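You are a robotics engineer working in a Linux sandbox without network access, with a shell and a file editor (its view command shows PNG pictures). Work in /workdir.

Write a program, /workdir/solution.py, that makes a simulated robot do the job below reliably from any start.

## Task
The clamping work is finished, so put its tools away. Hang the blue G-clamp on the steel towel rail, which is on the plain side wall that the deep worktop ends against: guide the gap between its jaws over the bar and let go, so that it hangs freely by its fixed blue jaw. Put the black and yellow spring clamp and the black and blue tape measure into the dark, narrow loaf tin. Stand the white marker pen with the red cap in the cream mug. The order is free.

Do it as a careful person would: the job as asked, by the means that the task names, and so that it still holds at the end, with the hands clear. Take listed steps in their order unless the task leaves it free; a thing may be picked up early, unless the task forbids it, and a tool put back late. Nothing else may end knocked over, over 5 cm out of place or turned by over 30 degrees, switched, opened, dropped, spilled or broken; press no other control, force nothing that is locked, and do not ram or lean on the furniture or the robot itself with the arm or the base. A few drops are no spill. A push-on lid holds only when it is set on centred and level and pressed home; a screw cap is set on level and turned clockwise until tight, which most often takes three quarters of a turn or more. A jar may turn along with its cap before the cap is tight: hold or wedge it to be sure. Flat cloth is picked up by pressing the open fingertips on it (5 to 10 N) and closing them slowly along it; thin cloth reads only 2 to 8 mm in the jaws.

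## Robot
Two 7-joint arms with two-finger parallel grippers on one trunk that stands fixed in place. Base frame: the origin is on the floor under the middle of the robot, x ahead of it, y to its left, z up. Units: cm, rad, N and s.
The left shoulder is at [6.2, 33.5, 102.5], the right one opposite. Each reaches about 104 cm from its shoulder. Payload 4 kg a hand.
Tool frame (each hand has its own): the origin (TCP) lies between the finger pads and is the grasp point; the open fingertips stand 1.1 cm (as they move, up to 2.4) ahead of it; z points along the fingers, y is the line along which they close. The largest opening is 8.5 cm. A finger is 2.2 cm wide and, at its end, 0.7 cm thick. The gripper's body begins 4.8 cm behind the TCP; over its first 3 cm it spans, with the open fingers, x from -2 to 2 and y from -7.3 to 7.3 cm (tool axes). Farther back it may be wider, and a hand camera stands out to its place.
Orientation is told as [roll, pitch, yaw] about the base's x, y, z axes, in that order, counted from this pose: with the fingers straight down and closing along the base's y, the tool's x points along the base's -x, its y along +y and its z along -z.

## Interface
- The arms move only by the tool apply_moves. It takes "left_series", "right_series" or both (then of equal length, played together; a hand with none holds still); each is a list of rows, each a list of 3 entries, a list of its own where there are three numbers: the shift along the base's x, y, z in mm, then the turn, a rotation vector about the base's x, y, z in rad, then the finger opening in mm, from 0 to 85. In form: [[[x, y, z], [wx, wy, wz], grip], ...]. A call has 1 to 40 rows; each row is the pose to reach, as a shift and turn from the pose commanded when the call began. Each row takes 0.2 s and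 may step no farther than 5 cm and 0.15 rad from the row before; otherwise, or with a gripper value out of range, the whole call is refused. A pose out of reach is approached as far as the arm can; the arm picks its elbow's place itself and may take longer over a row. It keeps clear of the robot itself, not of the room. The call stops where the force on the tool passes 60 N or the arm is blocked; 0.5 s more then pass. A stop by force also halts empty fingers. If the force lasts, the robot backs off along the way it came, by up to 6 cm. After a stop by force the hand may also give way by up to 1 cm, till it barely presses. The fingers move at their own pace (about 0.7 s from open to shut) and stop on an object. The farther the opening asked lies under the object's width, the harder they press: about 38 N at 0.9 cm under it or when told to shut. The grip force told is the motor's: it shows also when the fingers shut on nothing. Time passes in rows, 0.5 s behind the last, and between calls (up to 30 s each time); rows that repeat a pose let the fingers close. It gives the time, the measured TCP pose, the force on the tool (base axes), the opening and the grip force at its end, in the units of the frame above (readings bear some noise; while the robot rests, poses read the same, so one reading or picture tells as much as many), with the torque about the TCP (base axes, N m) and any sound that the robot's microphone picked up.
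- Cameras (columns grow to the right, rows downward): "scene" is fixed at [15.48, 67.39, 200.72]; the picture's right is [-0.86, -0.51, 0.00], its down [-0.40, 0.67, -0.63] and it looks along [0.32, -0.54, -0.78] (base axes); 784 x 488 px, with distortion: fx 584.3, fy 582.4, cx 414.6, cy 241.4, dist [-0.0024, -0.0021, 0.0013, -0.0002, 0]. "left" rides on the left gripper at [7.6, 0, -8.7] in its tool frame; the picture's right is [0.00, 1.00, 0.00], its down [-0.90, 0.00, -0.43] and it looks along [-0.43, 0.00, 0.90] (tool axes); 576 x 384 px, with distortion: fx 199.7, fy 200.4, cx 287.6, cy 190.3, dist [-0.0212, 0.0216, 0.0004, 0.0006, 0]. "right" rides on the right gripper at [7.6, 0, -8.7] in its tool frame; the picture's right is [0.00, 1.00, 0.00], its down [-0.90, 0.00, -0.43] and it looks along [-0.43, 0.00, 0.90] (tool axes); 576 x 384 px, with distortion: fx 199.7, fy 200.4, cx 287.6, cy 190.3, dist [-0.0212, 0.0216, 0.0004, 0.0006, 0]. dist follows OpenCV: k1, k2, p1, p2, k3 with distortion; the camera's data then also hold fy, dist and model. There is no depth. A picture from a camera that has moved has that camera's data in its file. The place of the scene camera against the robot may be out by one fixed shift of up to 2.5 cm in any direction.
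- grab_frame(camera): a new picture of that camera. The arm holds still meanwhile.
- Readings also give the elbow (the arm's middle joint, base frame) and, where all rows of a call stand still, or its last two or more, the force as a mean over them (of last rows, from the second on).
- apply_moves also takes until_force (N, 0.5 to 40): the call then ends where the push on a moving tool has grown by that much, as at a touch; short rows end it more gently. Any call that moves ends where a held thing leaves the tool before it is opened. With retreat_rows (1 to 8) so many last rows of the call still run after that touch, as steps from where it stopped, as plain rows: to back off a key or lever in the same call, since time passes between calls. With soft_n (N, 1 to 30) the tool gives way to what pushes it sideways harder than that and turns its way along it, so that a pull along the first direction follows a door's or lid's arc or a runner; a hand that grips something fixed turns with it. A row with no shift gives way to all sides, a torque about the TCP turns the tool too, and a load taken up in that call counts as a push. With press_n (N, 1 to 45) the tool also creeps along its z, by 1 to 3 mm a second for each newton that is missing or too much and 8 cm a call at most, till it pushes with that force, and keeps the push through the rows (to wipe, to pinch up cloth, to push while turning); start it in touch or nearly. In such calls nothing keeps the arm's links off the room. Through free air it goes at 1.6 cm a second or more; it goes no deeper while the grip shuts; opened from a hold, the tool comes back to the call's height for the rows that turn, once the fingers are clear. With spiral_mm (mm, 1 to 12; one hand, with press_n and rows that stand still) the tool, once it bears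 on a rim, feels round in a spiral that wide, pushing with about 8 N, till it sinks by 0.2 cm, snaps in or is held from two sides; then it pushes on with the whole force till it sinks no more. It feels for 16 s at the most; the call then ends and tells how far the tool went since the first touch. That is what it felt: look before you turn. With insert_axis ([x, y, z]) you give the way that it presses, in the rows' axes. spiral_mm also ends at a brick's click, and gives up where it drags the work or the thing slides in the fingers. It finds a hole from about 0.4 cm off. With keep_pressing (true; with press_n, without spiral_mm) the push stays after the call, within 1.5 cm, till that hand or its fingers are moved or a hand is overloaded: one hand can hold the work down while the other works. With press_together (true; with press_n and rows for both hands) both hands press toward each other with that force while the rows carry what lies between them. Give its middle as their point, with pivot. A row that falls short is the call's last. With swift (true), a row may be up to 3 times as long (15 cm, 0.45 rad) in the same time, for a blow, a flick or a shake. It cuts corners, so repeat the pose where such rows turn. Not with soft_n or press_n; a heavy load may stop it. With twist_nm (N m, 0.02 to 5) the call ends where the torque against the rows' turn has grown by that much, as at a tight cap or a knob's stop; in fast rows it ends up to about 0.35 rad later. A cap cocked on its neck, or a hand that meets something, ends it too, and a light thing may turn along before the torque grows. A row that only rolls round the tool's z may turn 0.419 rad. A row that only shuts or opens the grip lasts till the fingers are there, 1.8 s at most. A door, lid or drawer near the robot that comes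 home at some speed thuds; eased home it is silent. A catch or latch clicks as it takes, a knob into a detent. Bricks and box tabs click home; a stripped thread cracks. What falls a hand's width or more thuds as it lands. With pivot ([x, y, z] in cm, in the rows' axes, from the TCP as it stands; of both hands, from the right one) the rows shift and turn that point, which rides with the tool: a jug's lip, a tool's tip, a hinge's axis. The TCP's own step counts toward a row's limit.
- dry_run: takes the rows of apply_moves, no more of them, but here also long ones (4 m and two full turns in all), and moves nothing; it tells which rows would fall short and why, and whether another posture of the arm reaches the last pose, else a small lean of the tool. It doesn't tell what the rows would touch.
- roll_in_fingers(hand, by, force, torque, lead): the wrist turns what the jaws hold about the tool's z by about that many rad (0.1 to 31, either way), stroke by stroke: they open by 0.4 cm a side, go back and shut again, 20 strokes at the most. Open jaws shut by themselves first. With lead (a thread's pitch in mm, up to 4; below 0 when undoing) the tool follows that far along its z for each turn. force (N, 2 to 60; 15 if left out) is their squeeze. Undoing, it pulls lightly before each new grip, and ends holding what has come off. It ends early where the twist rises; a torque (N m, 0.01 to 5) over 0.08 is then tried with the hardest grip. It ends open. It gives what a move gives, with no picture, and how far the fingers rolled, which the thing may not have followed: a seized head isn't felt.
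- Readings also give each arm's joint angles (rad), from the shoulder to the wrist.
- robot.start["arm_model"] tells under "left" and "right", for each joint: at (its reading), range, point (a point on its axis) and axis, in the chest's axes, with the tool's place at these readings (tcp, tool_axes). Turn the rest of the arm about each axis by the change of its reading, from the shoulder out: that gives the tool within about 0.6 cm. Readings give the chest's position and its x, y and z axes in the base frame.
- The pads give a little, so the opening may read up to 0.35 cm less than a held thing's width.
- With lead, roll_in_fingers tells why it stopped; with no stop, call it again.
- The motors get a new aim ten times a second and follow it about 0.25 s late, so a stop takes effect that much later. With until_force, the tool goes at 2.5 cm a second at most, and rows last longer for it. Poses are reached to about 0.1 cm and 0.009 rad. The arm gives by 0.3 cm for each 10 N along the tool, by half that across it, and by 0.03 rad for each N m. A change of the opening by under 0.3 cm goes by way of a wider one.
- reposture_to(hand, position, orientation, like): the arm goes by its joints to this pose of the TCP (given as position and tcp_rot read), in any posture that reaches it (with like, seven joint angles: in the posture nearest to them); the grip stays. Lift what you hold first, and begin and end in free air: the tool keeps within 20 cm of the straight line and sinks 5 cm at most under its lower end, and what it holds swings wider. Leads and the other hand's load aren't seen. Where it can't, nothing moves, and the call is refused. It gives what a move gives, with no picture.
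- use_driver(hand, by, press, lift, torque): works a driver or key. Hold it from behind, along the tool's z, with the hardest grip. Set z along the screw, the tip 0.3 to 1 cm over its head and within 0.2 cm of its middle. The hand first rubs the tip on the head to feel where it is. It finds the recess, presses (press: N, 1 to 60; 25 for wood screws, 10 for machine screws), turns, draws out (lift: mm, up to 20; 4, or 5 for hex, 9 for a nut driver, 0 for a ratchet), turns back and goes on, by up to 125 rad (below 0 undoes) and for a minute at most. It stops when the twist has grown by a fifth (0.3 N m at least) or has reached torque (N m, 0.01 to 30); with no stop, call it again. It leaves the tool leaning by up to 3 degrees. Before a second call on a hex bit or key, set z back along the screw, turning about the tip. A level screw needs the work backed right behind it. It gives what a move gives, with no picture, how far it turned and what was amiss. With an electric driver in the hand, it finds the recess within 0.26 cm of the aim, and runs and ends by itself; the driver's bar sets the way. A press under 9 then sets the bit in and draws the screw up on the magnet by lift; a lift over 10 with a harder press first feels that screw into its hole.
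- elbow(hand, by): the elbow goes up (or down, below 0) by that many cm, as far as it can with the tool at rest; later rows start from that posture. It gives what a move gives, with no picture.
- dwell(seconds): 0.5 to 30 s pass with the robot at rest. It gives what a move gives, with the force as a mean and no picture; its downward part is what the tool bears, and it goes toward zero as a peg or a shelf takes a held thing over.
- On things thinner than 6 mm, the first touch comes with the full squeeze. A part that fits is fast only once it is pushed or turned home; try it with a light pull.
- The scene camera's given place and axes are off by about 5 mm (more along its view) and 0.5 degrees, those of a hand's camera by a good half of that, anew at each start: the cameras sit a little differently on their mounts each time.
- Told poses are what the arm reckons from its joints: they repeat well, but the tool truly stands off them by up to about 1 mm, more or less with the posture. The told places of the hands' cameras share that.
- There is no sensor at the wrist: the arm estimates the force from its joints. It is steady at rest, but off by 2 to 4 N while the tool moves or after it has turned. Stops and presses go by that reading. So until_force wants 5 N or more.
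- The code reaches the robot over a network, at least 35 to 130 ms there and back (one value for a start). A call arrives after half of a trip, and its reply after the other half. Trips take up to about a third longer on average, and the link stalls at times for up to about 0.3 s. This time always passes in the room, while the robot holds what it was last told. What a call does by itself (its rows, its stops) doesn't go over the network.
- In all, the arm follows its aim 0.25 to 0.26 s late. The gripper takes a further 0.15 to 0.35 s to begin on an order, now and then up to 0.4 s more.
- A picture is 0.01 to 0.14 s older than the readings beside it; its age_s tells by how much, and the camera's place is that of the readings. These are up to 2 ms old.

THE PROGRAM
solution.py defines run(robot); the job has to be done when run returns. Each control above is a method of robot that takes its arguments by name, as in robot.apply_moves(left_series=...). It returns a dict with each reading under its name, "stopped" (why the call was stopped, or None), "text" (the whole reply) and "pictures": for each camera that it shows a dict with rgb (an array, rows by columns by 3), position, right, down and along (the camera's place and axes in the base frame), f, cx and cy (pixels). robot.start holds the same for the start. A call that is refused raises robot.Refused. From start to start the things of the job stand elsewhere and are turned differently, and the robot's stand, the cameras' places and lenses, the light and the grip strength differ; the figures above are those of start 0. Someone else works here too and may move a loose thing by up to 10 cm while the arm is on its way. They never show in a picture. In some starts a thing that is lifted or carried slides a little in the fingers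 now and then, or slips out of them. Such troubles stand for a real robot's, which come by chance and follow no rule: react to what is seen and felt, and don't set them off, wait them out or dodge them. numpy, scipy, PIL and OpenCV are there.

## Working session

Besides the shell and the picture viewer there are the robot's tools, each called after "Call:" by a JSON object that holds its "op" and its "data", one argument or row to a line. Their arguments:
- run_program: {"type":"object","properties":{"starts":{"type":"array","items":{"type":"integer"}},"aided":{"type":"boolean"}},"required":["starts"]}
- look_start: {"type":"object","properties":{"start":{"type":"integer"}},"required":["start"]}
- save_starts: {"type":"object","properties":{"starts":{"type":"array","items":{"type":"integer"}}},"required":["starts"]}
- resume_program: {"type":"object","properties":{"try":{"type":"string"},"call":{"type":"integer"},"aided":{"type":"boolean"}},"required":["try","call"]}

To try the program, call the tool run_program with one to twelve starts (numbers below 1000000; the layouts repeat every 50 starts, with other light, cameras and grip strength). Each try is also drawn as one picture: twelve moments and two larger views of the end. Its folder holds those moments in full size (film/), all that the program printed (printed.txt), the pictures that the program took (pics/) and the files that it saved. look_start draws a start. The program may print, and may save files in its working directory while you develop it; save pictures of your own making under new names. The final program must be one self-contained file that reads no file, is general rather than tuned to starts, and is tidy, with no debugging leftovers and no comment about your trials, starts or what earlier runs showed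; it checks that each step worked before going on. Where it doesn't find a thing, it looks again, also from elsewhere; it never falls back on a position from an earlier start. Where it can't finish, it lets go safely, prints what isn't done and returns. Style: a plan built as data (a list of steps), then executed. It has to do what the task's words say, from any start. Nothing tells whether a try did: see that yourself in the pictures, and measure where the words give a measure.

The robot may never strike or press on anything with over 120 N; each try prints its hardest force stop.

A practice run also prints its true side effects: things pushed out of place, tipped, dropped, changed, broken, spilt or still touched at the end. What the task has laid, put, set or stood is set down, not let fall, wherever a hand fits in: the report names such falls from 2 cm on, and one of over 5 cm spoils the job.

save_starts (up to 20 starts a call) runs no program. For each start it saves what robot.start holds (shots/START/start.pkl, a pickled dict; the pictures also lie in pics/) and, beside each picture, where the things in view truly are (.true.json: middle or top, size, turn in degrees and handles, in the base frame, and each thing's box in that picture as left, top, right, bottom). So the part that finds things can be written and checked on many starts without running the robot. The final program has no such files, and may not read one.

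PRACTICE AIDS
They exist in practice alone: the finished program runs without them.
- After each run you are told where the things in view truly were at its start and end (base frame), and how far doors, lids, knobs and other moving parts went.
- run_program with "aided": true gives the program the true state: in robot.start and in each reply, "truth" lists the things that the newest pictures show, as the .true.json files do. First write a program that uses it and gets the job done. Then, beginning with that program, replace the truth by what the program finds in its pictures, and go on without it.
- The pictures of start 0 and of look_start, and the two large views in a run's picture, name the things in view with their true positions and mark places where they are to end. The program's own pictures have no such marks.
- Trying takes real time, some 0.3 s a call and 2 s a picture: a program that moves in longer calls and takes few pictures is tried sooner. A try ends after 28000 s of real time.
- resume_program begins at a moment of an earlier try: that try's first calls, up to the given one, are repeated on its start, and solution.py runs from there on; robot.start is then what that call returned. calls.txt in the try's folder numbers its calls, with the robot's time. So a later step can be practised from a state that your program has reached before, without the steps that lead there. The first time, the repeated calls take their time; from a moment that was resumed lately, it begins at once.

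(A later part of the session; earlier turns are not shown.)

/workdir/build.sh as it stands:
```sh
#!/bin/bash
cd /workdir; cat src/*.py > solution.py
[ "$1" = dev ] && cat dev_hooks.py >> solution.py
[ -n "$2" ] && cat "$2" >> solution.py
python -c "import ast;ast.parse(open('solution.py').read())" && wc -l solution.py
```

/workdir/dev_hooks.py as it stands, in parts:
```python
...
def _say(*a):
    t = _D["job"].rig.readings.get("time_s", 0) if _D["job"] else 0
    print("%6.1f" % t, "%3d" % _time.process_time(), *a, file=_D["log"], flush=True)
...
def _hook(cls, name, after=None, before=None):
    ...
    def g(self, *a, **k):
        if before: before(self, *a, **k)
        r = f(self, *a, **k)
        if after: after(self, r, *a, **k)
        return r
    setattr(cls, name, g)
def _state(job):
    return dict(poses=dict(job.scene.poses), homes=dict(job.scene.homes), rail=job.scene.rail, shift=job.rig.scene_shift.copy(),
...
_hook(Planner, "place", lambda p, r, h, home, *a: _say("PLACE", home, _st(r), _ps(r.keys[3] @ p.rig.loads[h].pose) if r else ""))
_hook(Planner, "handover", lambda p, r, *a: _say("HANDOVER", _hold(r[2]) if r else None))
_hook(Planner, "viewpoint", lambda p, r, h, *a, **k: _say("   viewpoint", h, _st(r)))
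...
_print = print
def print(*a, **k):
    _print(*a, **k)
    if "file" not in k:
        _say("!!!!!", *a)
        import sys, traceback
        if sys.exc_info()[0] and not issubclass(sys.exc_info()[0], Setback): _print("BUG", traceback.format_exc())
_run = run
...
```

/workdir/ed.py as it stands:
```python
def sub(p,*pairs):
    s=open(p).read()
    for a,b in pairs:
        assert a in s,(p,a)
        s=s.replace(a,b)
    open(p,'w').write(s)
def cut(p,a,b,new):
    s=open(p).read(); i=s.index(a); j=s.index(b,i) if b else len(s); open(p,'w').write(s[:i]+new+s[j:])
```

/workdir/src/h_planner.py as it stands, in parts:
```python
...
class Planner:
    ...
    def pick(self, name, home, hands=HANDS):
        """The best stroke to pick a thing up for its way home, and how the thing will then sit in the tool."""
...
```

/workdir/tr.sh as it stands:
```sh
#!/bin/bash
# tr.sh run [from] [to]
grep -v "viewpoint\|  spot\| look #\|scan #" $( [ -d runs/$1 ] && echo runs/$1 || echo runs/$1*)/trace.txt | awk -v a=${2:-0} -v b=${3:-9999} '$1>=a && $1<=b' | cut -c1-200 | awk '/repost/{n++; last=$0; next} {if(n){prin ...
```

```bash
cd /workdir && python - <<'E'
from ed import *
sub('dev_hooks.py',('''        if after: after(self, r, *a, **k)
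''','''        try:
            if after: after(self, r, *a, **k)
        except Exception as e: _say("hook error", name, repr(e))
'''),('lambda p, r, *a: _say("HANDOVER"','lambda p, r, *a, **k: _say("HANDOVER"'),('_print("BUG", traceback.format_exc())','_say("BUG", traceback.format_exc())'))
E
for d in runs/021_*; do echo $d; grep '!!!!!' $d/trace.txt | grep -v "unexpected keyword\|Not done\|All the" | cut -c1-160; done; grep -h "PLACE towel" runs/021_start{10,21,24,26,30,22}/trace.txt | awk '{print $6,$7,$8,$9}' | uniq | tr '\n' ';'
```

```text
runs/021_start10
 148.9  44 !!!!! put the spring clamp into the loaf tin: the spring clamp left the fingers
 222.0  70 !!!!! put the spring clamp into the loaf tin: the loaf tin is no longer where it was
 372.6  94 !!!!! stand the marker pen in the mug: the marker pen left the fingers
runs/021_start11
runs/021_start18
  95.8  37 !!!!! hang the G-clamp on the towel rail: the G-clamp is no longer where it was
runs/021_start19
 225.8 169 !!!!! put the spring clamp into the loaf tin: the spring clamp left the fingers
runs/021_start20
runs/021_start21
  94.8  27 !!!!! hang the G-clamp on the towel rail: the G-clamp left the fingers
 123.1  36 !!!!! hang the G-clamp on the towel rail: the G-clamp is no longer where it was
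runs/021_start22
  84.0  29 !!!!! hang the G-clamp on the towel rail: the G-clamp is no longer where it was
runs/021_start24
runs/021_start25
runs/021_start26
 102.8  32 !!!!! set down what is held: the G-clamp left the fingers
 205.6  52 !!!!! put the tape measure into the loaf tin: the tape measure left the fingers
 397.8  95 !!!!! hang the G-clamp on the towel rail: the G-clamp left the fingers
 427.5 106 !!!!! hang the G-clamp on the towel rail: the G-clamp is no longer where it was
runs/021_start27
runs/021_start30
right c4.4 lean97 w7.6;right c4.3 lean93 w7.6;None   ;right c6.7 lean75 w7.6;None   ;right c4.2 lean88 w2.2;None   ;right c4.5 lean95 w7.6;None   ;right c5.1 lean73 w7.6;right c5.4 lean70 w7.6;right c5.0 lean72 w7.6;right c4.7 lean84 w2.2;right c4.8 lean87 w2.3;
```

```bash
cd /workdir && ./build.sh dev && cat > sb.sh <<'E'
#!/bin/bash
# setbacks of a batch
for d in runs/$1_*; do echo "${d#runs/} $(tail -1 $d/printed.txt)"; grep '!!!!!\|BUG\|hook error' $d/trace.txt | grep -v "All the" | sed 's/  */ /g; s/!!!!! [^:]*://' | cut -c1-130; done
E
chmod +x sb.sh
```

```text
2244 solution.py
```

Call:
{"op": "run_program", "data": {
  "starts": [10,18,19,20,21,22,24,26,27,30,32,33],
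  "aided": true
}}

```text
start 10: the program ran to its end; ended at 356 s after 158 calls; force stops 0; side effects: none; picture: runs/022_start10/film.png
truly, at the start (base frame, cm): spring clamp middle [55.2, 26.6, 91.2], turned 128.0 degrees; loaf tin middle [55.8, 41.7, 93.5], turned -45.0 degrees; tape measure middle [34.3, 42.6, 93.3], turned -63.0 degrees; marker pen middle [24.9, 64.6, 90.9], turned 76.0 degrees; mug top [36.2, 56.4, 90.7], turned -53.0 degrees; g clamp middle [72.8, 14.6, 91.3], turned 36.0 degrees; towel rail top [72.5, -51.2, 110.7], turned -45.0 degrees; mug middle [37.3, 55.0, 94.7], turned -53.0 degrees
truly, at the end (base frame, cm): spring clamp middle [59.7, 41.9, 91.6], turned -41.0 degrees; loaf tin middle [56.5, 41.3, 93.5], turned -43.0 degrees; tape measure middle [51.4, 45.8, 93.7], turned -43.0 degrees; marker pen middle [36.1, 55.4, 97.4], turned 105.0 degrees; g clamp middle [64.8, -59.9, 103.2], turned -92.0 degrees; towel rail top [72.5, -51.2, 110.7], turned -45.0 degrees; mug middle [37.3, 55.0, 94.7], turned -53.0 degrees
truly, parts that move: spare battery release button turns from 0 (shut) to 14 (open) degrees: -0 at the start, -0 to -0 on the way, -0 at the end; spray bottle trigger turns from 0 (shut) to 20 (open) degrees: -0 at the start, -0 to -0 on the way, -0 at the end; top tool drawer slides from 0 (shut) to 420 (open) mm: 0 at the start, 0 to 0 on the way, 0 at the end; meter dial turns from 0 (shut) to 165 (open) degrees: 0 at the start, 0 to 0 on the way, 0 at the end
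All the tools are put away.
sim time 356 pictures 41

start 18: the program ran to its end; ended at 417 s after 187 calls; force stops 0; side effects: none; picture: runs/022_start18/film.png
truly, at the start (base frame, cm): spring clamp middle [47.9, 40.7, 91.2], turned -45.0 degrees; loaf tin middle [48.8, 55.9, 93.5], turned -45.0 degrees; tape measure middle [34.8, 53.9, 93.3], turned -49.0 degrees; marker pen middle [17.6, 79.9, 90.9], turned -20.0 degrees; mug top [31.5, 65.9, 90.7], turned 52.0 degrees; g clamp middle [66.7, 26.4, 91.3], turned 3.0 degrees; towel rail top [65.4, -37.1, 110.7], turned -45.0 degrees; mug middle [32.6, 67.3, 94.7], turned 52.0 degrees; 13 amp fuse middle [45.1, 71.7, 90.3], turned 35.0 degrees
truly, at the end (base frame, cm): spring clamp middle [48.5, 59.2, 91.6], turned -48.0 degrees; loaf tin middle [48.7, 55.9, 93.5], turned -45.0 degrees; tape measure middle [43.4, 61.4, 94.6], turned -46.0 degrees; marker pen middle [30.8, 66.1, 97.4], turned -11.0 degrees; mug top [31.5, 65.9, 90.7], turned 52.0 degrees; g clamp middle [58.2, -45.0, 103.2], turned -27.0 degrees; towel rail top [65.4, -37.1, 110.7], turned -45.0 degrees
truly, parts that move: spare battery release button turns from 0 (shut) to 14 (open) degrees: -0 at the start, -0 to -0 on the way, -0 at the end; spray bottle trigger turns from 0 (shut) to 20 (open) degrees: -0 at the start, -0 to -0 on the way, -0 at the end; top tool drawer slides from 0 (shut) to 420 (open) mm: 0 at the start, 0 to 0 on the way, 0 at the end; meter dial turns from 0 (shut) to 165 (open) degrees: 0 at the start, 0 to 0 on the way, 0 at the end; second tool drawer slides from 0 (shut) to 420 (open) mm: 0 at the start, 0 to 0 on the way, 0 at the end
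All the tools are put away.
sim time 417 pictures 41

start 19: the program ran to its end; ended at 643 s after 243 calls; force stops 0; side effects: none; picture: runs/022_start19/film.png
truly, at the start (base frame, cm): spring clamp middle [57.7, 9.8, 91.2], turned -90.0 degrees; loaf tin middle [69.0, 20.0, 93.5], turned -90.0 degrees; tape measure middle [57.8, 27.4, 93.3], turned -86.0 degrees; marker pen middle [63.5, 44.7, 90.9], turned -57.0 degrees; mug top [60.4, 63.3, 90.7], turned -36.0 degrees; g clamp middle [63.0, -13.6, 91.3], turned -2.0 degrees; towel rail top [15.0, -57.5, 110.7], turned -90.0 degrees
truly, at the end (base frame, cm): spring clamp middle [67.6, 23.1, 91.6], turned 85.0 degrees; loaf tin middle [69.0, 20.0, 93.5], turned -90.0 degrees; tape measure middle [68.7, 11.1, 93.7], turned 0.0 degrees; marker pen middle [61.8, 62.1, 97.3], turned -34.0 degrees; g clamp middle [21.5, -58.1, 103.2], turned -76.0 degrees; towel rail top [15.0, -57.5, 110.7], turned -90.0 degrees
truly, parts that move: meter dial turns from 0 (shut) to 165 (open) degrees: 0 at the start, 0 to 0 on the way, 0 at the end; spare battery release button turns from 0 (shut) to 14 (open) degrees: -0 at the start, -0 to -0 on the way, -0 at the end; spray bottle trigger turns from 0 (shut) to 20 (open) degrees: -0 at the start, -0 to -0 on the way, -0 at the end; top tool drawer slides from 0 (shut) to 420 (open) mm: 0 at the start, 0 to 0 on the way, 0 at the end
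hang the G-clamp on the towel rail: the right hand has no way to the towel rail in this grasp
All the tools are put away.
sim time 643 pictures 58

start 20: the program ran to its end; ended at 399 s after 179 calls; force stops 0; side effects: none; picture: runs/022_start20/film.png
truly, at the start (base frame, cm): spring clamp middle [69.2, 26.6, 91.2], turned -45.0 degrees; loaf tin middle [70.0, 41.7, 93.5], turned -45.0 degrees; tape measure middle [53.8, 36.8, 93.3], turned -65.0 degrees; marker pen middle [45.0, 67.0, 90.9], turned -74.0 degrees; mug top [51.9, 50.9, 90.7], turned 139.0 degrees; g clamp middle [90.7, 11.0, 91.3], turned 167.0 degrees; towel rail top [86.6, -51.2, 110.7], turned -45.0 degrees
truly, at the end (base frame, cm): spring clamp middle [73.5, 41.0, 91.6], turned -47.0 degrees; loaf tin middle [70.0, 41.7, 93.5], turned -45.0 degrees; tape measure middle [65.5, 46.1, 93.7], turned -44.0 degrees; marker pen middle [53.3, 50.2, 97.2], turned -34.0 degrees; mug top [51.9, 50.9, 90.7], turned 139.0 degrees; g clamp middle [82.8, -55.7, 103.2], turned -26.0 degrees; towel rail top [86.6, -51.2, 110.7], turned -45.0 degrees
truly, parts that move: top tool drawer slides from 0 (shut) to 420 (open) mm: 0 at the start, 0 to 0 on the way, 0 at the end; spare battery release button turns from 0 (shut) to 14 (open) degrees: -0 at the start, -0 to -0 on the way, -0 at the end; meter dial turns from 0 (shut) to 165 (open) degrees: 0 at the start, 0 to 0 on the way, 0 at the end; second tool drawer slides from 0 (shut) to 420 (open) mm: 0 at the start, 0 to 0 on the way, 0 at the end; driver trigger slides from 0 (shut) to 8 (open) mm: -0 at the start, -0 to -0 on the way, -0 at the end; direction switch slides from -4 (shut) to 4 (open) mm: -0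 at the start, -0 to -0 on the way, -0 at the end
All the tools are put away.
sim time 398 pictures 45

start 21: the program ran to its end; ended at 519 s after 232 calls; force stops 0; side effects: none; picture: runs/022_start21/film.png
truly, at the start (base frame, cm): spring clamp middle [62.7, -10.1, 91.2], turned -90.0 degrees; loaf tin middle [74.0, 0.0, 93.5], turned -90.0 degrees; tape measure middle [63.4, 6.0, 93.3], turned -79.0 degrees; marker pen middle [61.5, 35.5, 90.9], turned 92.0 degrees; mug top [73.1, 35.3, 90.7], turned -74.0 degrees; g clamp middle [68.3, -35.9, 91.3], turned -113.0 degrees; towel rail top [20.0, -77.5, 110.7], turned -90.0 degrees
truly, at the end (base frame, cm): spring clamp middle [71.8, 2.9, 91.5], turned 87.0 degrees; loaf tin middle [73.3, -0.1, 93.5], turned -89.0 degrees; tape measure middle [70.1, 5.2, 95.5], turned -90.0 degrees; marker pen middle [72.6, 34.8, 97.4], turned 61.0 degrees; mug top [73.1, 35.3, 90.7], turned -74.0 degrees; g clamp middle [19.2, -78.0, 103.2], turned -77.0 degrees; towel rail top [20.0, -77.5, 110.7], turned -90.0 degrees
truly, parts that move: top tool drawer slides from 0 (shut) to 420 (open) mm: 0 at the start, 0 to 0 on the way, 0 at the end; spare battery release button turns from 0 (shut) to 14 (open) degrees: -0 at the start, -0 to -0 on the way, -0 at the end; spray bottle trigger turns from 0 (shut) to 20 (open) degrees: -0 at the start, -0 to -0 on the way, -0 at the end; second tool drawer slides from 0 (shut) to 420 (open) mm: 0 at the start, 0 to 0 on the way, 0 at the end; meter dial turns from 0 (shut) to 165 (open) degrees: 0 at the start, 0 to 0 on the way, 0 at the end
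put the spring clamp into the loaf tin: the spring clamp left the fingers
put the spring clamp into the loaf tin: the right hand met something 1.1 cm before its aim
All the tools are put away.
sim time 519 pictures 57

start 22: the program ran to its end; ended at 423 s after 188 calls; force stops 0; side effects: none; picture: runs/022_start22/film.png
truly, at the start (base frame, cm): spring clamp middle [60.8, -4.0, 91.3], turned -65.0 degrees; loaf tin middle [74.0, 5.0, 93.5], turned -90.0 degrees; tape measure middle [62.8, 25.3, 93.3], turned 71.0 degrees; marker pen middle [67.1, 42.6, 90.9], turned -28.0 degrees; mug top [74.8, 32.6, 90.7], turned -91.0 degrees; g clamp middle [67.0, -33.0, 91.3], turned 79.0 degrees; towel rail top [20.0, -72.5, 110.7], turned -90.0 degrees
truly, at the end (base frame, cm): spring clamp middle [77.6, 3.7, 91.8], turned -80.0 degrees; loaf tin middle [74.0, 5.0, 93.5], turned -90.0 degrees; tape measure middle [72.6, -4.0, 95.1], turned 174.0 degrees; marker pen middle [75.4, 31.0, 97.2], turned -63.0 degrees; mug top [74.8, 32.6, 90.7], turned -91.0 degrees; g clamp middle [26.6, -73.0, 103.2], turned -75.0 degrees; towel rail top [20.0, -72.5, 110.7], turned -90.0 degrees
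truly, parts that move: spare battery release button turns from 0 (shut) to 14 (open) degrees: -0 at the start, -0 to -0 on the way, -0 at the end; spray bottle trigger turns from 0 (shut) to 20 (open) degrees: -0 at the start, -0 to -0 on the way, -0 at the end; top tool drawer slides from 0 (shut) to 420 (open) mm: 0 at the start, 0 to 0 on the way, 0 at the end; meter dial turns from 0 (shut) to 165 (open) degrees: 0 at the start, 0 to 0 on the way, 0 at the end
put the tape measure into the loaf tin: the loaf tin is no longer where it was
All the tools are put away.
sim time 423 pictures 47

start 24: the program ran to its end; ended at 916 s after 349 calls; force stops 0; side effects: g clamp was dropped, not set down; picture: runs/022_start24/film.png
truly, at the start (base frame, cm): spring clamp middle [51.5, 44.2, 91.2], turned -45.0 degrees; loaf tin middle [52.3, 59.4, 93.5], turned -45.0 degrees; tape measure middle [28.3, 63.0, 93.3], turned 18.0 degrees; marker pen middle [19.7, 76.2, 90.9], turned 117.0 degrees; mug top [35.8, 71.7, 90.7], turned 68.0 degrees; g clamp middle [72.7, 31.0, 91.3], turned 3.0 degrees; towel rail top [69.0, -33.6, 110.7], turned -45.0 degrees; mug middle [36.4, 73.4, 94.7], turned 68.0 degrees; 13 amp fuse middle [48.7, 75.3, 90.3], turned 35.0 degrees
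truly, at the end (base frame, cm): spring clamp middle [51.7, 63.6, 91.7], turned -41.0 degrees; loaf tin middle [52.0, 59.6, 93.5], turned -46.0 degrees; tape measure middle [57.7, 54.5, 94.9], turned -47.0 degrees; marker pen middle [35.6, 71.3, 97.4], turned -32.0 degrees; mug top [35.8, 71.7, 90.7], turned 68.0 degrees; g clamp middle [68.9, 47.4, 93.2], turned -131.0 degrees; towel rail top [69.0, -33.6, 110.7], turned -45.0 degrees
truly, parts that move: spare battery release button turns from 0 (shut) to 14 (open) degrees: -0 at the start, -0 to -0 on the way, -0 at the end; top tool drawer slides from 0 (shut) to 420 (open) mm: 0 at the start, 0 to 0 on the way, 0 at the end; cleaning cupboard left door turns from 0 (shut) to 100 (open) degrees: 0 at the start, 0 to 0 on the way, 0 at the end; second tool drawer slides from 0 (shut) to 420 (open) mm: 0 at the start, 0 to 0 on the way, 0 at the end; meter dial turns from 0 (shut) to 165 (open) degrees: 0 at the start, 0 to 0 on the way, 0 at the end; spray bottle trigger turns from 0 (shut) to 20 (open) degrees: -0 at the start, -0 to -0 on the way, -0 at the end
hang the G-clamp on the towel rail: the G-clamp is no longer where it was
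hang the G-clamp on the towel rail: the G-clamp left the fingers
hang the G-clamp on the towel rail: the G-clamp left the fingers
hang the G-clamp on the towel rail: the G-clamp was never where the hand had aimed
hang the G-clamp on the towel rail: the G-clamp was never where the hand had aimed
stand the marker pen in the mug: the marker pen left the fingers
stand the marker pen in the mug: the mug is no longer where it was
hang the G-clamp on the towel rail: the left hand met something 1.9 cm before its aim
hang the G-clamp on the towel rail: the left hand has no way to the towel rail any more
hang the G-clamp on the towel rail: the left hand has no way to the towel rail in this grasp
set down what is held: the G-clamp left the fingers
hang the G-clamp on the towel rail: the left hand met something 4.2 cm before its aim
hang the G-clamp on the towel rail: the left hand met something 4.3 cm before its aim
hang the G-clamp on the towel rail: the left hand met something 4.3 cm before its aim
hang the G-clamp on the towel rail: the G-clamp was never where the hand had aimed
hang the G-clamp on the towel rail: the G-clamp was never where the hand had aimed
Not done: hang the G-clamp on the towel rail
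sim time 916 pictures 91

start 26: the program ran to its end; ended at 431 s after 187 calls; force stops 0; side effects: none; picture: runs/022_start26/film.png
truly, at the start (base frame, cm): spring clamp middle [55.0, 33.6, 91.2], turned -45.0 degrees; loaf tin middle [55.8, 48.8, 93.5], turned -45.0 degrees; tape measure middle [37.3, 48.7, 93.3], turned 114.0 degrees; marker pen middle [22.1, 66.3, 90.9], turned 27.0 degrees; mug top [37.7, 68.5, 90.7], turned -141.0 degrees; g clamp middle [66.4, 23.6, 91.3], turned 47.0 degrees; towel rail top [72.5, -44.2, 110.7], turned -45.0 degrees; mug middle [36.3, 67.3, 94.7], turned -141.0 degrees
truly, at the end (base frame, cm): spring clamp middle [59.4, 48.2, 91.6], turned -42.0 degrees; loaf tin middle [55.9, 48.6, 93.5], turned -45.0 degrees; tape measure middle [51.5, 53.2, 93.7], turned -46.0 degrees; marker pen middle [39.3, 67.2, 97.4], turned -18.0 degrees; mug top [37.7, 68.5, 90.7], turned -141.0 degrees; g clamp middle [65.0, -52.5, 103.2], turned -65.0 degrees; towel rail top [72.5, -44.2, 110.7], turned -45.0 degrees
truly, parts that move: meter dial turns from 0 (shut) to 165 (open) degrees: 0 at the start, 0 to 0 on the way, 0 at the end; spare battery release button turns from 0 (shut) to 14 (open) degrees: -0 at the start, -0 to -0 on the way, -0 at the end; top tool drawer slides from 0 (shut) to 420 (open) mm: 0 at the start, 0 to 0 on the way, 0 at the end; second tool drawer slides from 0 (shut) to 420 (open) mm: 0 at the start, 0 to 0 on the way, 0 at the end
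put the tape measure into the loaf tin: the loaf tin is no longer where it was
All the tools are put away.
sim time 431 pictures 45

start 27: the program ran to its end; ended at 441 s after 180 calls; force stops 0; side effects: none; picture: runs/022_start27/film.png
truly, at the start (base frame, cm): spring clamp middle [48.9, 40.1, 91.2], turned 134.0 degrees; loaf tin middle [48.8, 55.9, 93.5], turned -45.0 degrees; tape measure middle [49.2, 31.7, 93.3], turned 134.0 degrees; marker pen middle [32.8, 75.8, 90.9], turned 122.0 degrees; g clamp middle [67.9, 25.0, 91.3], turned -177.0 degrees; towel rail top [65.4, -37.1, 110.7], turned -45.0 degrees; 13 amp fuse middle [45.1, 71.7, 90.3], turned 35.0 degrees; flat bit middle [63.6, 56.2, 90.3], turned -5.0 degrees; mug middle [13.2, 71.7, 94.7], turned -41.0 degrees
truly, at the end (base frame, cm): spring clamp middle [52.6, 56.2, 91.6], turned -41.0 degrees; loaf tin middle [49.2, 55.7, 93.5], turned -43.0 degrees; tape measure middle [45.3, 60.0, 93.7], turned 143.0 degrees; marker pen middle [12.3, 72.7, 97.4], turned 152.0 degrees; g clamp middle [62.3, -40.9, 103.2], turned -28.0 degrees; towel rail top [65.4, -37.1, 110.7], turned -45.0 degrees
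truly, parts that move: spare battery release button turns from 0 (shut) to 14 (open) degrees: -0 at the start, -0 to -0 on the way, -0 at the end; top tool drawer slides from 0 (shut) to 420 (open) mm: 0 at the start, 0 to 0 on the way, 0 at the end; cleaning cupboard left door turns from 0 (shut) to 100 (open) degrees: 0 at the start, 0 to 0 on the way, 0 at the end; spray bottle trigger turns from 0 (shut) to 20 (open) degrees: -0 at the start, -0 to -0 on the way, -0 at the end; meter dial turns from 0 (shut) to 165 (open) degrees: 0 at the start, 0 to 0 on the way, 0 at the end
All the tools are put away.
sim time 441 pictures 45

start 30: the program ran to its end; ended at 460 s after 200 calls; force stops 0; side effects: none; picture: runs/022_start30/film.png
truly, at the start (base frame, cm): spring clamp middle [62.7, -10.2, 91.2], turned -90.0 degrees; loaf tin middle [74.0, 0.0, 93.5], turned -90.0 degrees; tape measure middle [60.4, 9.1, 93.3], turned -167.0 degrees; marker pen middle [64.7, 33.1, 90.9], turned 91.0 degrees; mug top [58.2, 18.4, 90.7], turned -7.0 degrees; g clamp middle [65.0, -33.3, 91.3], turned 176.0 degrees; towel rail top [20.0, -77.5, 110.7], turned -90.0 degrees; mug middle [60.0, 18.2, 94.7], turned -7.0 degrees
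truly, at the end (base frame, cm): spring clamp middle [72.7, 2.2, 91.5], turned 86.0 degrees; loaf tin middle [74.0, 0.0, 93.5], turned -90.0 degrees; tape measure middle [72.1, 6.5, 95.8], turned -179.0 degrees; marker pen middle [57.7, 17.8, 97.4], turned 64.0 degrees; mug top [58.2, 18.4, 90.7], turned -7.0 degrees; g clamp middle [20.8, -78.0, 103.2], turned -95.0 degrees; towel rail top [20.0, -77.5, 110.7], turned -90.0 degrees
truly, parts that move: spare battery release button turns from 0 (shut) to 14 (open) degrees: -0 at the start, -0 to -0 on the way, -0 at the end; top tool drawer slides from 0 (shut) to 420 (open) mm: 0 at the start, 0 to 0 on the way, 0 at the end; second tool drawer slides from 0 (shut) to 420 (open) mm: 0 at the start, 0 to 0 on the way, 0 at the end; meter dial turns from 0 (shut) to 165 (open) degrees: 0 at the start, 0 to 0 on the way, 0 at the end
hang the G-clamp on the towel rail: the G-clamp is no longer where it was
All the tools are put away.
sim time 460 pictures 49

start 32: the program ran to its end; ended at 439 s after 198 calls; force stops 0; side effects: none; picture: runs/022_start32/film.png
truly, at the start (base frame, cm): spring clamp middle [62.7, -5.2, 91.2], turned -90.0 degrees; loaf tin middle [74.0, 5.0, 93.5], turned -90.0 degrees; tape measure middle [58.5, 14.9, 93.3], turned 16.0 degrees; marker pen middle [71.4, 30.5, 90.9], turned 177.0 degrees; mug top [66.4, 44.9, 90.7], turned 101.0 degrees; g clamp middle [65.3, -23.5, 91.3], turned -177.0 degrees; towel rail top [20.0, -72.5, 110.7], turned -90.0 degrees
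truly, at the end (base frame, cm): spring clamp middle [76.5, 7.9, 91.7], turned -89.0 degrees; loaf tin middle [74.0, 5.0, 93.5], turned -90.0 degrees; tape measure middle [73.3, -2.8, 93.7], turned -1.0 degrees; marker pen middle [66.4, 44.7, 97.4], turned 26.0 degrees; g clamp middle [20.3, -73.0, 103.2], turned -87.0 degrees; towel rail top [20.0, -72.5, 110.7], turned -90.0 degrees
truly, parts that move: spare battery release button turns from 0 (shut) to 14 (open) degrees: -0 at the start, -0 to -0 on the way, -0 at the end; meter dial turns from 0 (shut) to 165 (open) degrees: 0 at the start, 0 to 0 on the way, 0 at the end; top tool drawer slides from 0 (shut) to 420 (open) mm: 0 at the start, 0 to 0 on the way, 0 at the end; spray bottle trigger turns from 0 (shut) to 20 (open) degrees: -0 at the start, -0 to -0 on the way, -0 at the end
hang the G-clamp on the towel rail: the G-clamp is no longer where it was
stand the marker pen in the mug: the marker pen left the fingers
All the tools are put away.
sim time 439 pictures 51

start 33: the program ran to its end; ended at 422 s after 189 calls; force stops 0; side effects: none; picture: runs/022_start33/film.png
truly, at the start (base frame, cm): spring clamp middle [70.3, 26.0, 91.2], turned -47.0 degrees; loaf tin middle [70.0, 41.7, 93.5], turned -45.0 degrees; tape measure middle [53.4, 38.6, 93.3], turned 135.0 degrees; marker pen middle [35.8, 51.1, 90.9], turned 127.0 degrees; mug top [46.3, 58.6, 90.7], turned -126.0 degrees; g clamp middle [88.7, 17.3, 91.3], turned -157.0 degrees; towel rail top [86.6, -51.3, 110.7], turned -45.0 degrees; mug middle [45.3, 57.2, 94.7], turned -126.0 degrees
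truly, at the end (base frame, cm): spring clamp middle [73.7, 40.8, 91.6], turned -45.0 degrees; loaf tin middle [70.3, 41.5, 93.5], turned -45.0 degrees; tape measure middle [66.3, 46.2, 93.7], turned 123.0 degrees; marker pen middle [47.2, 59.3, 97.4], turned 88.0 degrees; mug top [46.3, 58.6, 90.7], turned -126.0 degrees; g clamp middle [87.2, -51.3, 103.2], turned -66.0 degrees; towel rail top [86.6, -51.3, 110.7], turned -45.0 degrees
truly, parts that move: spare battery release button turns from 0 (shut) to 14 (open) degrees: -0 at the start, -0 to -0 on the way, -0 at the end; meter dial turns from 0 (shut) to 165 (open) degrees: 0 at the start, 0 to 0 on the way, 0 at the end; top tool drawer slides from 0 (shut) to 420 (open) mm: 0 at the start, 0 to 0 on the way, 0 at the end; second tool drawer slides from 0 (shut) to 420 (open) mm: 0 at the start, 0 to 0 on the way, 0 at the end
All the tools are put away.
sim time 422 pictures 47
```

```bash
cd /workdir && ./tr.sh 022_start24 | awk '/===== hang/{f=1} f' | awk '/===== put the spring/{s=1} /===== hang/{s=0} !s' | head -150
```

```text
 83.3 40 ===== hang the G-clamp on the towel rail
 83.3 45 PICK G-clamp left c6.0 lean12 w7.7 at[ 0.6 1. -0.7] z[ 0.21 0. -0.98] y[ 0. -1. 0.]
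 99.8 45 repost l (72.3 32.1 103.7 y3) w8.50/0 F [ 3. 4. -1.] x4
 104.6 45 mv l (71.3 31.9 96.6 y2) w8.50/0 F [ 0. -0. -2.] 
 104.6 45 confirm #9l G-clamp False
 104.6 45 !!!!! hang the G-clamp on the towel rail: the G-clamp is no longer where it was
 106.6 45 mv l (72.3 32.2 103.7 y2) w8.50/0 F [ 0. -2. 0.] 
 108.3 46 repost l (67.5 34.5 111.3 y-14) w8.50/0 F [-0. -2. 0.] x1
 108.3 52 PICK G-clamp left c5.8 lean12 w7.7 at[ 0.6 1. -0.7] z[ 0.21 0. -0.98] y[ 0. -1. 0.]
 116.2 52 repost l (68.7 40.8 103.7 y-20) w8.50/0 F [ 0. -1. 1.] x1
 120.6 52 mv l (67.6 41.2 96.6 y-20) w8.50/0 F [ 0. -0. 0.] 
 120.6 53 confirm #12l G-clamp True
 124.2 53 mv l (68.5 40.8 91.7 y-20) w8.50/0 F [-2. -0. 0.] 
 126.0 53 mv l (68.6 40.9 91.7 y-20) w7.60/20 F [-4. 0. 1.] 
 128.1 53 mv l (68.6 40.8 94.7 y-19) w6.55/0 F [-2. 0. 1.] 
 132.0 53 mv l (68.6 40.8 94.7 y-19) w1.99/0 F [-0. 0. -0.] 
 132.0 53 !!!!! hang the G-clamp on the towel rail: the G-clamp left the fingers
 133.8 53 mv l (68.6 40.9 103.8 y-19) w1.99/0 F [ 3. 0. -3.] 
 137.3 54 mv l (68.6 40.9 103.7 y-19) w8.50/0 F [ 3. 1. -3.] 
 138.9 55 repost l (67.7 41.3 109.8 y-10) w8.50/0 F [ 2. -1. -2.] x1
 138.9 62 PICK G-clamp left c6.9 lean12 w7.7 at[ 0.6 1. -0.7] z[ 0.21 0. -0.98] y[ 0. -1. 0.]
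 147.2 62 repost l (68.7 40.5 103.8 y-21) w8.50/0 F [ 2. -1. -1.] x1
 151.5 63 mv l (67.7 41.1 96.5 y-22) w8.50/0 F [ 2. 2. -0.] 
 151.5 63 confirm #16l G-clamp True
 155.0 63 mv l (68.7 40.6 91.8 y-22) w8.50/0 F [-1. 1. 1.] 
 157.1 63 mv l (68.7 40.6 91.8 y-23) w7.60/19 F [-2. 0. 3.] 
 158.9 63 mv l (68.6 40.6 94.6 y-22) w7.60/19 F [-1. -0. -5.] 
 161.0 63 mv l (68.8 40.6 103.7 y-23) w7.60/19 F [-2. -3. -5.] 
 161.0 64 fit_load #17l d1.44 at[ 0.3 1.1 -0.8] z[ 0.29 0.09 -0.95] y[ 0.02 -1. -0.08]
 161.0 64 PLACE towel rail None 
 161.0 67 HANDOVER at[-3.6 -0. 0.6] z[ 0. -0.21 0.98] y[1. 0. 0.]
 170.8 68 mv l (66.5 48.4 115.5 y-20) w1.99/0 F [ 1. -2. 0.] 
 170.8 68 !!!!! hang the G-clamp on the towel rail: the G-clamp left the fingers
 174.5 69 mv l (66.5 48.4 115.5 y-20) w8.47/0 F [ 0. -2. 0.] 
 177.5 70 repost l (58.4 43.6 111.7 y-14) w8.47/0 F [-1. -3. -0.] x1
 177.5 76 PICK G-clamp left c9.4 lean21 w2.2 at[1.1 3.7 0.3] z[ 0. 0. -1.] y[-0. 1. 0.]
 196.6 77 repost l (65.5 47.5 104.5 y128) w8.47/0 F [-4. 0. 4.] x4
 196.6 83 PICK G-clamp left c7.2 lean12 w7.7 at[ 0.6 1. -0.7] z[ 0.21 0. -0.98] y[-0. 1. 0.]
 204.1 83 mv l (64.2 45.1 103.7 y126) w8.47/0 F [-2. -1. 1.] 
 204.1 89 PICK G-clamp left c6.8 lean12 w7.7 at[0.6 1. 0.7] z[0.21 0. 0.98] y[-0. 1. 0.]
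 213.7 90 repost l (67.0 41.4 103.7 y123) w8.47/0 F [-4. 1. 3.] x2
 213.7 96 PICK G-clamp left c7.8 lean12 w7.7 at[ 0.6 1. -0.7] z[ 0.21 0. -0.98] y[-0. 1. 0.]
 223.9 96 repost l (63.3 46.3 103.7 y131) w8.47/0 F [-5. -2. -1.] x2
 223.9 97 !!!!! hang the G-clamp on the towel rail: the G-clamp was never where the hand had aimed
 223.9 103 PICK G-clamp left c6.8 lean12 w7.7 at[0.6 1. 0.7] z[0.21 0. 0.98] y[-0. 1. 0.]
 235.0 103 repost l (67.2 41.0 103.7 y120) w8.47/0 F [-4. -1. 2.] x2
 235.0 109 PICK G-clamp left c8.0 lean12 w7.7 at[ 0.6 1. -0.7] z[ 0.21 0. -0.98] y[-0. 1. 0.]
 245.6 110 repost l (63.4 46.4 103.7 y131) w8.47/0 F [-5. 1. 2.] x2
 245.6 116 PICK G-clamp left c6.9 lean12 w7.7 at[0.6 1. 0.7] z[0.21 0. 0.98] y[-0. 1. 0.]
 256.0 117 repost l (67.2 41.0 103.8 y121) w8.47/0 F [-3. -3. 1.] x2
 256.0 122 PICK G-clamp left c8.0 lean12 w7.7 at[ 0.6 1. -0.7] z[ 0.21 0. -0.98] y[-0. 1. 0.]
 265.4 123 repost l (63.4 46.5 103.8 y130) w8.47/0 F [-3. -2. 3.] x2
 265.4 124 !!!!! hang the G-clamp on the towel rail: the G-clamp was never where the hand had aimed
 265.4 124 ===== False
 265.4 124 ===== set down what is held
 265.4 124 ===== True
 570.1 166 ===== hang the G-clamp on the towel rail
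 574.2 167 repost l (62.0 43.6 110.2 y-20) w8.50/0 F [ 2. -0. 0.] x2
 574.2 173 PICK G-clamp left c9.0 lean12 w7.7 at[ 0.6 1. -0.7] z[ 0.21 0. -0.98] y[ 0. -1. 0.]
 582.6 173 repost l (62.7 46.2 103.7 y-46) w8.50/0 F [ 3. -3. 2.] x1
 587.1 174 mv l (62.1 47.0 96.6 y-48) w8.50/0 F [-4. 2. 1.] 
 587.1 175 confirm #62l G-clamp True
 590.6 175 mv l (62.6 46.5 93.6 y-49) w8.50/0 F [ 5. 0. -2.] stopped in row 11 (left hand): the force on the tool changed by as much as was asked; the 
 590.6 175 !!!!! hang the G-clamp on the towel rail: the left hand met something 1.9 cm before its aim
 592.9 175 mv l (62.5 46.4 103.7 y-46) w8.50/0 F [ 2. 1. -5.] 
 592.9 181 PICK G-clamp left c9.4 lean21 w2.2 at[1.1 3.7 0.3] z[ 0. 0. -1.] y[-0. 1. 0.]
 612.1 181 repost l (65.4 47.4 104.5 y130) w8.50/0 F [ 0. 1. -1.] x4
 612.1 188 PICK G-clamp left c8.7 lean21 w2.2 at[1.1 3.7 0.3] z[ 0. 0. -1.] y[-0. 1. 0.]
 619.8 188 mv l (68.3 45.1 104.5 y129) w8.50/0 F [ 2. 1. -1.] 
 622.5 189 mv l (68.3 45.2 104.5 y129) w4.20/0 F [ 2. 0. -0.] 
 625.9 189 mv l (67.6 45.9 97.5 y132) w4.20/0 F [-1. -0. -0.] 
 625.9 190 confirm #65l G-clamp True
 629.7 190 mv l (67.5 46.0 92.5 y132) w4.20/0 F [1. 3. 1.] 
 631.1 190 mv l (67.5 46.0 92.5 y132) w2.08/20 F [2. 2. 1.] 
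 635.3 190 mv l (66.8 45.4 101.7 y131) w2.04/19 F [ 2. -3. -6.] 
 637.0 190 mv l (66.8 45.3 110.6 y131) w2.04/19 F [ 1. -2. -8.] 
 637.0 191 fit_load #66l d2.08 at[ 1.3 3.7 -0.9] z[-0.09 -0.02 -1. ] y[-0.02 1. -0.02]
 637.0 191 PLACE towel rail left c5.3 lean82 w2.0 (75.9 -25.5 102.8 y-44)
 637.0 191 HANDOVER None
 647.8 192 repost l (67.3 -14.7 107.0 y172) w2.04/19 F [ 0. 1. -8.] x4
 647.8 193 fit_load #67l #68r d1.38 at[ 2.2 3.6 -0.6] z[-0.17 0.12 -0.98] y[0.04 0.99 0.11]
 647.8 193 PLACE towel rail None 
 647.8 193 !!!!! hang the G-clamp on the towel rail: the left hand has no way to the towel rail any more
 647.8 194 fit_load #69l d0.93 at[ 1.9 3.7 -1.1] z[-0.2 0.09 -0.98] y[-0. 1. 0.09]
 647.8 194 PLACE towel rail None 
 647.8 195 HANDOVER None
 647.8 195 !!!!! hang the G-clamp on the towel rail: the left hand has no way to the towel rail in this grasp
 647.8 195 ===== False
 647.8 195 ===== set down what is held
 647.8 195 fit_load #70l d0.00 at[ 1.9 3.7 -1.1] z[-0.2 0.09 -0.98] y[-0. 1. 0.09]
 647.8 196 PLACE worktop left c4.7 lean11 w2.0 (64.0 44.2 91.2 y-149)
 647.8 210 HANDOVER None
 683.0 214 repost l (64.0 40.1 103.1 y29) w1.36/19 F [ 0. -0. -5.] x4
 683.0 215 fit_load #71l #72r d14.44 at[ 1.9 3.4 -1.2] z[ 0.35 0.91 -0.24] y[0.15 0.2 0.97]
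 683.0 216 PLACE worktop left c4.4 lean54 w1.4 (64.0 44.2 92.4 y0)
 694.2 217 repost l (82.0 40.4 116.8 y111) w1.32/19 F [ 0. -1. -7.] x3
 694.2 217 REFUSED left from [0.007, 0.482, 0.323, 1.393, -1.175, 0.419, -1.223] to [0.11, 0.53, 0.17, 1.48, -1.62, -0.32, -0.84] other [0.052, -0.248, 0.026, 1.251, 0.014, 1.85, 1.578]
 701.7 217 repost l (65.4 45.7 103.0 y157) w1.40/20 F [ 3. -3. 2.] x3
 701.7 217 fit_load #73l #74r d3.25 at[ 2.5 3.3 -1.3] z[0.43 0.9 0.03] y[ 0.06 -0.06 1. ]
 701.7 218 PLACE worktop left c5.4 lean61 w1.4 (68.0 44.2 92.8 y90)
 707.5 219 repost l (73.9 47.8 113.2 y128) w1.32/19 F [-1. -5. -4.] x1
 713.8 219 mv l (77.8 45.4 118.5 y66) w1.99/0 F [-1. -4. -4.] 
 713.8 219 !!!!! set down what is held: the G-clamp left the fingers
 713.8 219 ===== True
 713.8 219 ===== take the hands clear
 723.0 219 repost l (30.9 32.9 130.6 y-91) w1.99/0 F [ 2. 0. -2.] x3
 723.0 219 ===== True
 723.0 219 ===== hang the G-clamp on the towel rail
 726.8 221 mv l (30.9 32.9 130.6 y-91) w8.50/0 F [ 2. 0. -2.] 
 730.9 222 repost l (66.0 53.5 114.2 y-40) w8.50/0 F [ 2. 0. -1.] x2
 730.9 229 PICK G-clamp left c8.0 lean28 w2.3 at[-3.6 0.2 -0.3] z[ 0. -0.21 0.98] y[1. 0. 0.]
 741.9 229 repost l (70.6 51.2 104.7 y-40) w8.50/0 F [ 2. 1. -2.] x2
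 744.6 231 mv l (70.5 51.2 104.7 y-40) w4.32/0 F [ 4. -0. -3.] 
 748.2 231 mv l (69.0 52.1 97.5 y-40) w4.32/0 F [-2. -0. 1.] 
 748.2 231 confirm #78l G-clamp True
 750.4 231 mv l (69.3 51.9 96.8 y-40) w4.28/0 F [-1. 0. 2.] stopped in row 6 (left hand): the force on the tool changed by as much as was asked; the c 
 750.4 231 !!!!! hang the G-clamp on the towel rail: the left hand met something 4.2 cm before its aim
 752.4 231 mv l (70.5 51.1 104.6 y-40) w4.32/0 F [ 2. -0. -2.] 
 754.0 231 mv l (70.4 51.1 104.6 y-40) w8.50/0 F [ 2. -0. -1.] 
 754.0 237 PICK G-clamp left c9.0 lean28 w2.3 at[-3.6 0.2 -0.3] z[ 0. -0.21 0.98] y[1. 0. 0.]
 762.9 238 mv l (70.5 51.1 104.6 y-40) w4.32/0 F [ 2. -1. -0.] 
 766.4 238 mv l (68.7 52.0 97.5 y-39) w4.32/0 F [-2. -1. 3.] 
 766.4 239 confirm #80l G-clamp True
 768.7 239 mv l (69.1 51.9 96.8 y-39) w4.32/0 F [0. 2. 0.] stopped in row 6 (left hand): the force on the tool changed by as much as was asked; the c 
 768.7 239 !!!!! hang the G-clamp on the towel rail: the left hand met something 4.3 cm before its aim
 770.5 239 mv l (70.4 51.0 104.4 y-40) w4.32/0 F [ 1. 1. -4.] 
 772.0 239 mv l (70.4 51.0 104.5 y-40) w8.50/0 F [ 0. 0. -2.] 
 772.0 245 PICK G-clamp left c10.2 lean28 w2.3 at[-3.6 0.2 -0.3] z[ 0. -0.21 0.98] y[1. 0. 0.]
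 779.3 245 mv l (69.9 51.0 104.7 y-38) w8.50/0 F [-0. -1. -2.] 
 782.4 246 mv l (69.9 51.0 104.7 y-38) w4.37/0 F [-0. -0. -3.] 
 786.0 246 mv l (69.0 52.0 97.5 y-41) w4.37/0 F [1. 2. 2.] 
 786.0 247 confirm #82l G-clamp True
 788.2 247 mv l (69.2 51.9 96.8 y-41) w4.37/0 F [-3. -1. 1.] stopped in row 6 (left hand): the force on the tool changed by as much as was asked; the c 
 788.2 247 !!!!! hang the G-clamp on the towel rail: the left hand met something 4.3 cm before its aim
 789.9 247 mv l (69.9 51.0 104.6 y-39) w4.37/0 F [-1. 1. -2.] 
 791.7 247 mv l (69.9 51.0 104.6 y-39) w8.47/0 F [-1. 1. -2.] 
 791.7 253 PICK G-clamp left c11.2 lean22 w2.3 at[-3.6 0.1 -0.1] z[0. 0. 1.] y[-1. 0. 0.]
 810.8 254 repost l (70.4 50.7 104.6 y137) w8.47/0 F [-2. -0. 0.] x4
 810.8 261 PICK G-clamp left c8.1 lean0 w7.7 at[0.4 1. 0.9] z[0. 0. 1.] y[-0. 1. 0.]
 824.5 262 repost l (69.0 47.8 103.5 y-137) w8.47/0 F [-3. -1. 3.] x2
 824.5 270 PICK G-clamp left c11.1 lean22 w2.3 at[-3.6 0.1 -0.1] z[0. 0. 1.] y[-1. 0. 0.]
 838.6 270 repost l (71.2 51.3 104.6 y139) w8.47/0 F [-4. 1. -0.] x2
 838.6 277 PICK G-clamp left c8.1 lean0 w7.7 at[0.4 1. 0.9] z[0. 0. 1.] y[-0. 1. 0.]
 852.7 278 repost l (68.8 47.8 103.6 y-136) w8.47/0 F [-5. -1. 2.] x3
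 852.7 279 !!!!! hang the G-clamp on the towel rail: the G-clamp was never where the hand had aimed
 852.7 285 PICK G-clamp left c11.1 lean22 w2.3 at[-3.6 0.1 -0.1] z[0. 0. 1.] y[-1. 0. 0.]
 867.0 285 repost l (71.1 51.3 104.6 y139) w8.47/0 F [-2. -0. 0.] x3
 867.0 291 PICK G-clamp left c8.1 lean0 w7.7 at[0.4 1. 0.9] z[0. 0. 1.] y[-0. 1. 0.]
 879.7 291 repost l (68.8 47.7 103.5 y-136) w8.47/0 F [-4. -1. 0.] x3
 879.7 296 PICK G-clamp left c11.1 lean22 w2.3 at[-3.6 0.1 -0.1] z[0. 0. 1.] y[-1. 0. 0.]
```

```bash
cd /workdir && cat > drops.py <<'E'
import glob,re,sys
for f in sorted(glob.glob('runs/0[12]*/trace.txt')):
    if int(f[5:8])<int(sys.argv[1]) or f[5:8]=='020': continue
    L=open(f).read().split('\n'); pick=None; t0=None; last=None; prev=None
    for i,l in enumerate(L):
        if 'PICK' in l or 'HANDOVER at' in l: pick=re.sub(' +',' ',l)[10:]; t0=None
        m=re.search(r'(apply_|repost) (\w) \(([-\d. ]+) y.*?w([\d.]+)/(\d+)',l)
        if m and int(m[5])>10 and float(m[4])>.6:
            if t0 is None: t0=float(l.split()[0])
            last=(m[3],m[4],m[5],float(l.split()[0]))
        if m: prev=m[3]
        if 'left the fingers' in l and '!!!!!' in l and t0:
            print(f[5:-10],l.split(': the')[-1][:9],'t+%.0f'%(last[3]-t0),'last',last[:3],'at',prev,'|',pick[-60:])
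E
python drops.py 12; echo; grep -h "" runs/022_start24/calls.txt | sed -n 60,75p | cut -c1-200
```

```text
018_start16  tape mea t+2 last ('58.7 29.7 97.6', '3.20', '33') at 58.7 29.7 97.6 | lean12 w3.5 at[ 0.2 0. -0.1] z[ 0.21 0. -0.98] y[ 0. -1. 0.]
018_start23  G-clamp  t+0 last ('63.5 -31.4 91.6', '7.60', '26') at 63.5 -31.5 94.6 | c11.5 lean0 w7.7 at[ 0.4 1. -0.9] z[ 0. 0. -1.] y[-0. 1. 0.]
018_start7  spring c t+39 last ('73.2 10.7 134.9', '1.24', '24') at 73.2 10.7 134.9 | VER at[-2. 2.7 -0.1] z[ 0.57 -0.13 -0.81] y[-0.22 -0.97 0. ]
018_start7  spring c t+2 last ('68.5 33.5 95.5', '1.73', '25') at 68.5 33.5 95.5 | w1.5 at[-2.1 -2.7 0.1] z[ 0.2 0.05 -0.98] y[ 0.22 -0.97 0. ]
019_start17  G-clamp  t+0 last ('87.3 -6.2 92.5', '2.21', '28') at 87.3 -6.2 92.5 | ean44 w2.3 at[-3.6 0.5 0.5] z[ 0. -0.59 -0.81] y[-1. -0. 0.]
019_start17  marker p t+0 last ('47.4 45.0 92.9', '2.05', '29') at 47.4 45.0 92.9 | lean13 w1.8 at[ 4.5 -0. 0.5] z[ 0.21 0. -0.98] y[ 0. -1. 0.]
019_start2  G-clamp  t+2 last ('84.4 -28.1 94.8', '7.60', '20') at 84.4 -28.1 94.8 | lean36 w7.7 at[-0.4 1. -0.3] z[-0.59 -0. -0.81] y[-0. 1. 0.]
019_start2  G-clamp  t+0 last ('78.0 -18.0 92.3', '7.63', '21') at 78.0 -18.0 92.3 | lean13 w7.7 at[-0.3 1. 0.2] z[-0.21 -0. 0.98] y[-0. -1. -0.]
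019_start2  G-clamp  t+0 last ('78.3 -18.5 92.2', '7.63', '21') at 78.3 -18.5 92.2 | .8 lean13 w7.7 at[0.3 1. 0.2] z[-0.21 -0. 0.98] y[-0. 1. 0.]
019_start2  G-clamp  t+40 last ('78.2 2.4 122.6', '7.52', '21') at 71.4 -13.2 120.6 | HANDOVER at[ 0.4 1. -1.9] z[ 0. 0. -1.] y[-0. 1. 0.]
019_start3  spring c t+0 last ('57.7 17.9 92.7', '1.60', '24') at 57.7 17.9 92.7 | w1.5 at[-2.2 -2.7 0.1] z[ 0.4 0.09 -0.91] y[ 0.22 -0.97 0. ]
019_start31  tape mea t+2 last ('45.7 28.5 97.7', '3.20', '39') at 45.7 28.5 97.7 | t c1.7 lean0 w3.5 at[ 0. 0. -0.1] z[ 0. 0. -1.] y[-0. 1. 0.]
019_start31  marker p t+10 last ('44.3 34.5 110.4', '1.64', '39') at 44.3 34.5 110.4 | 3.9 lean18 w1.8 at[ 4.6 -0. 0.8] z[ 0. 0. -1.] y[ 0. -1. 0.]
019_start4  G-clamp  t+0 last ('59.6 -34.0 92.7', '2.38', '43') at 59.6 -34.0 92.7 |  lean35 w2.3 at[-3.6 0.3 0.4] z[ 0. -0.41 -0.91] y[1. 0. 0.]
021_start10  spring c t+0 last ('56.4 24.5 92.9', '1.60', '24') at 56.4 24.4 95.9 | 4 w1.5 at[-2.2 2.7 0.3] z[ 0.4 -0.09 -0.91] y[0.22 0.97 0. ]
021_start10  marker p t+2 last ('25.7 69.3 95.8', '1.99', '24') at 25.6 69.5 104.0 | lean12 w1.8 at[4.7 0. 0.3] z[-0.21 -0. -0.98] y[ 0. -1. -0.]
021_start19  spring c t+2 last ('52.8 12.6 95.8', '1.65', '44') at 52.9 12.5 104.4 | w1.5 at[-2.2 -2.7 0.1] z[ 0.4 0.09 -0.91] y[ 0.22 -0.97 0. ]
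021_start21  G-clamp  t+2 last ('68.8 -36.3 94.4', '7.59', '28') at 68.9 -36.3 103.9 |  c5.5 lean0 w7.7 at[ 0.4 1. -0.9] z[ 0. 0. -1.] y[-0. 1. 0.]
021_start26  G-clamp  t+15 last ('68.0 22.7 115.4', '7.53', '32') at 65.0 24.4 104.7 |  lean24 w7.7 at[ 0. 1. -0.5] z[ 0.41 0. -0.91] y[ 0. -1. 0.]
021_start26  tape mea t+2 last ('37.2 49.0 97.7', '3.21', '34') at 37.3 49.0 106.7 |  lean12 w3.5 at[ 0.2 0. -0.1] z[ 0.21 0. -0.98] y[-0. 1. 0.]
021_start26  G-clamp  t+0 last ('67.8 25.3 91.6', '7.64', '35') at 67.9 25.4 94.5 |  c9.7 lean0 w7.7 at[ 0.4 1. -0.9] z[ 0. 0. -1.] y[-0. 1. 0.]
022_start21  spring c t+0 last ('62.8 -8.2 93.1', '1.68', '29') at 62.8 -8.2 95.7 | an12 w1.5 at[-2.1 2.7 0.2] z[ 0. -0. -1.] y[-0.22 -0.97 0. ]
022_start24  G-clamp  t+0 last ('68.6 40.9 91.7', '7.60', '20') at 68.6 40.8 94.7 | lean12 w7.7 at[ 0.6 1. -0.7] z[ 0.21 0. -0.98] y[ 0. -1. 0.]
022_start24  marker p t+0 last ('17.6 80.6 92.7', '1.99', '19') at 17.7 80.6 95.5 | lean12 w1.8 at[4.7 0. 0.3] z[-0.21 -0. -0.98] y[ 0. -1. -0.]
022_start24  G-clamp  t+76 last ('73.9 47.8 113.2', '1.32', '19') at 77.8 45.4 118.5 |  c8.7 lean21 w2.2 at[1.1 3.7 0.3] z[ 0. 0. -1.] y[-0. 1. 0.]
022_start32  marker p t+2 last ('66.3 30.6 95.7', '2.00', '42') at 66.2 30.6 104.7 | 0 lean12 w1.8 at[4.7 0. 0.3] z[-0.21 -0. -0.98] y[-0. 1. 0.]

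60 168.1 s reposture_to
61 169.5 s dwell
62 170.8 s apply_moves
63 170.9 s grab_frame
64 174.5 s apply_moves
65 177.5 s reposture_to
66 177.6 s grab_frame
67 188.1 s reposture_to
68 191.6 s reposture_to
69 195.1 s reposture_to
70 196.6 s reposture_to
71 196.7 s grab_frame
72 204.1 s apply_moves
73 204.2 s grab_frame
74 212.1 s reposture_to
75 213.7 s reposture_to
```

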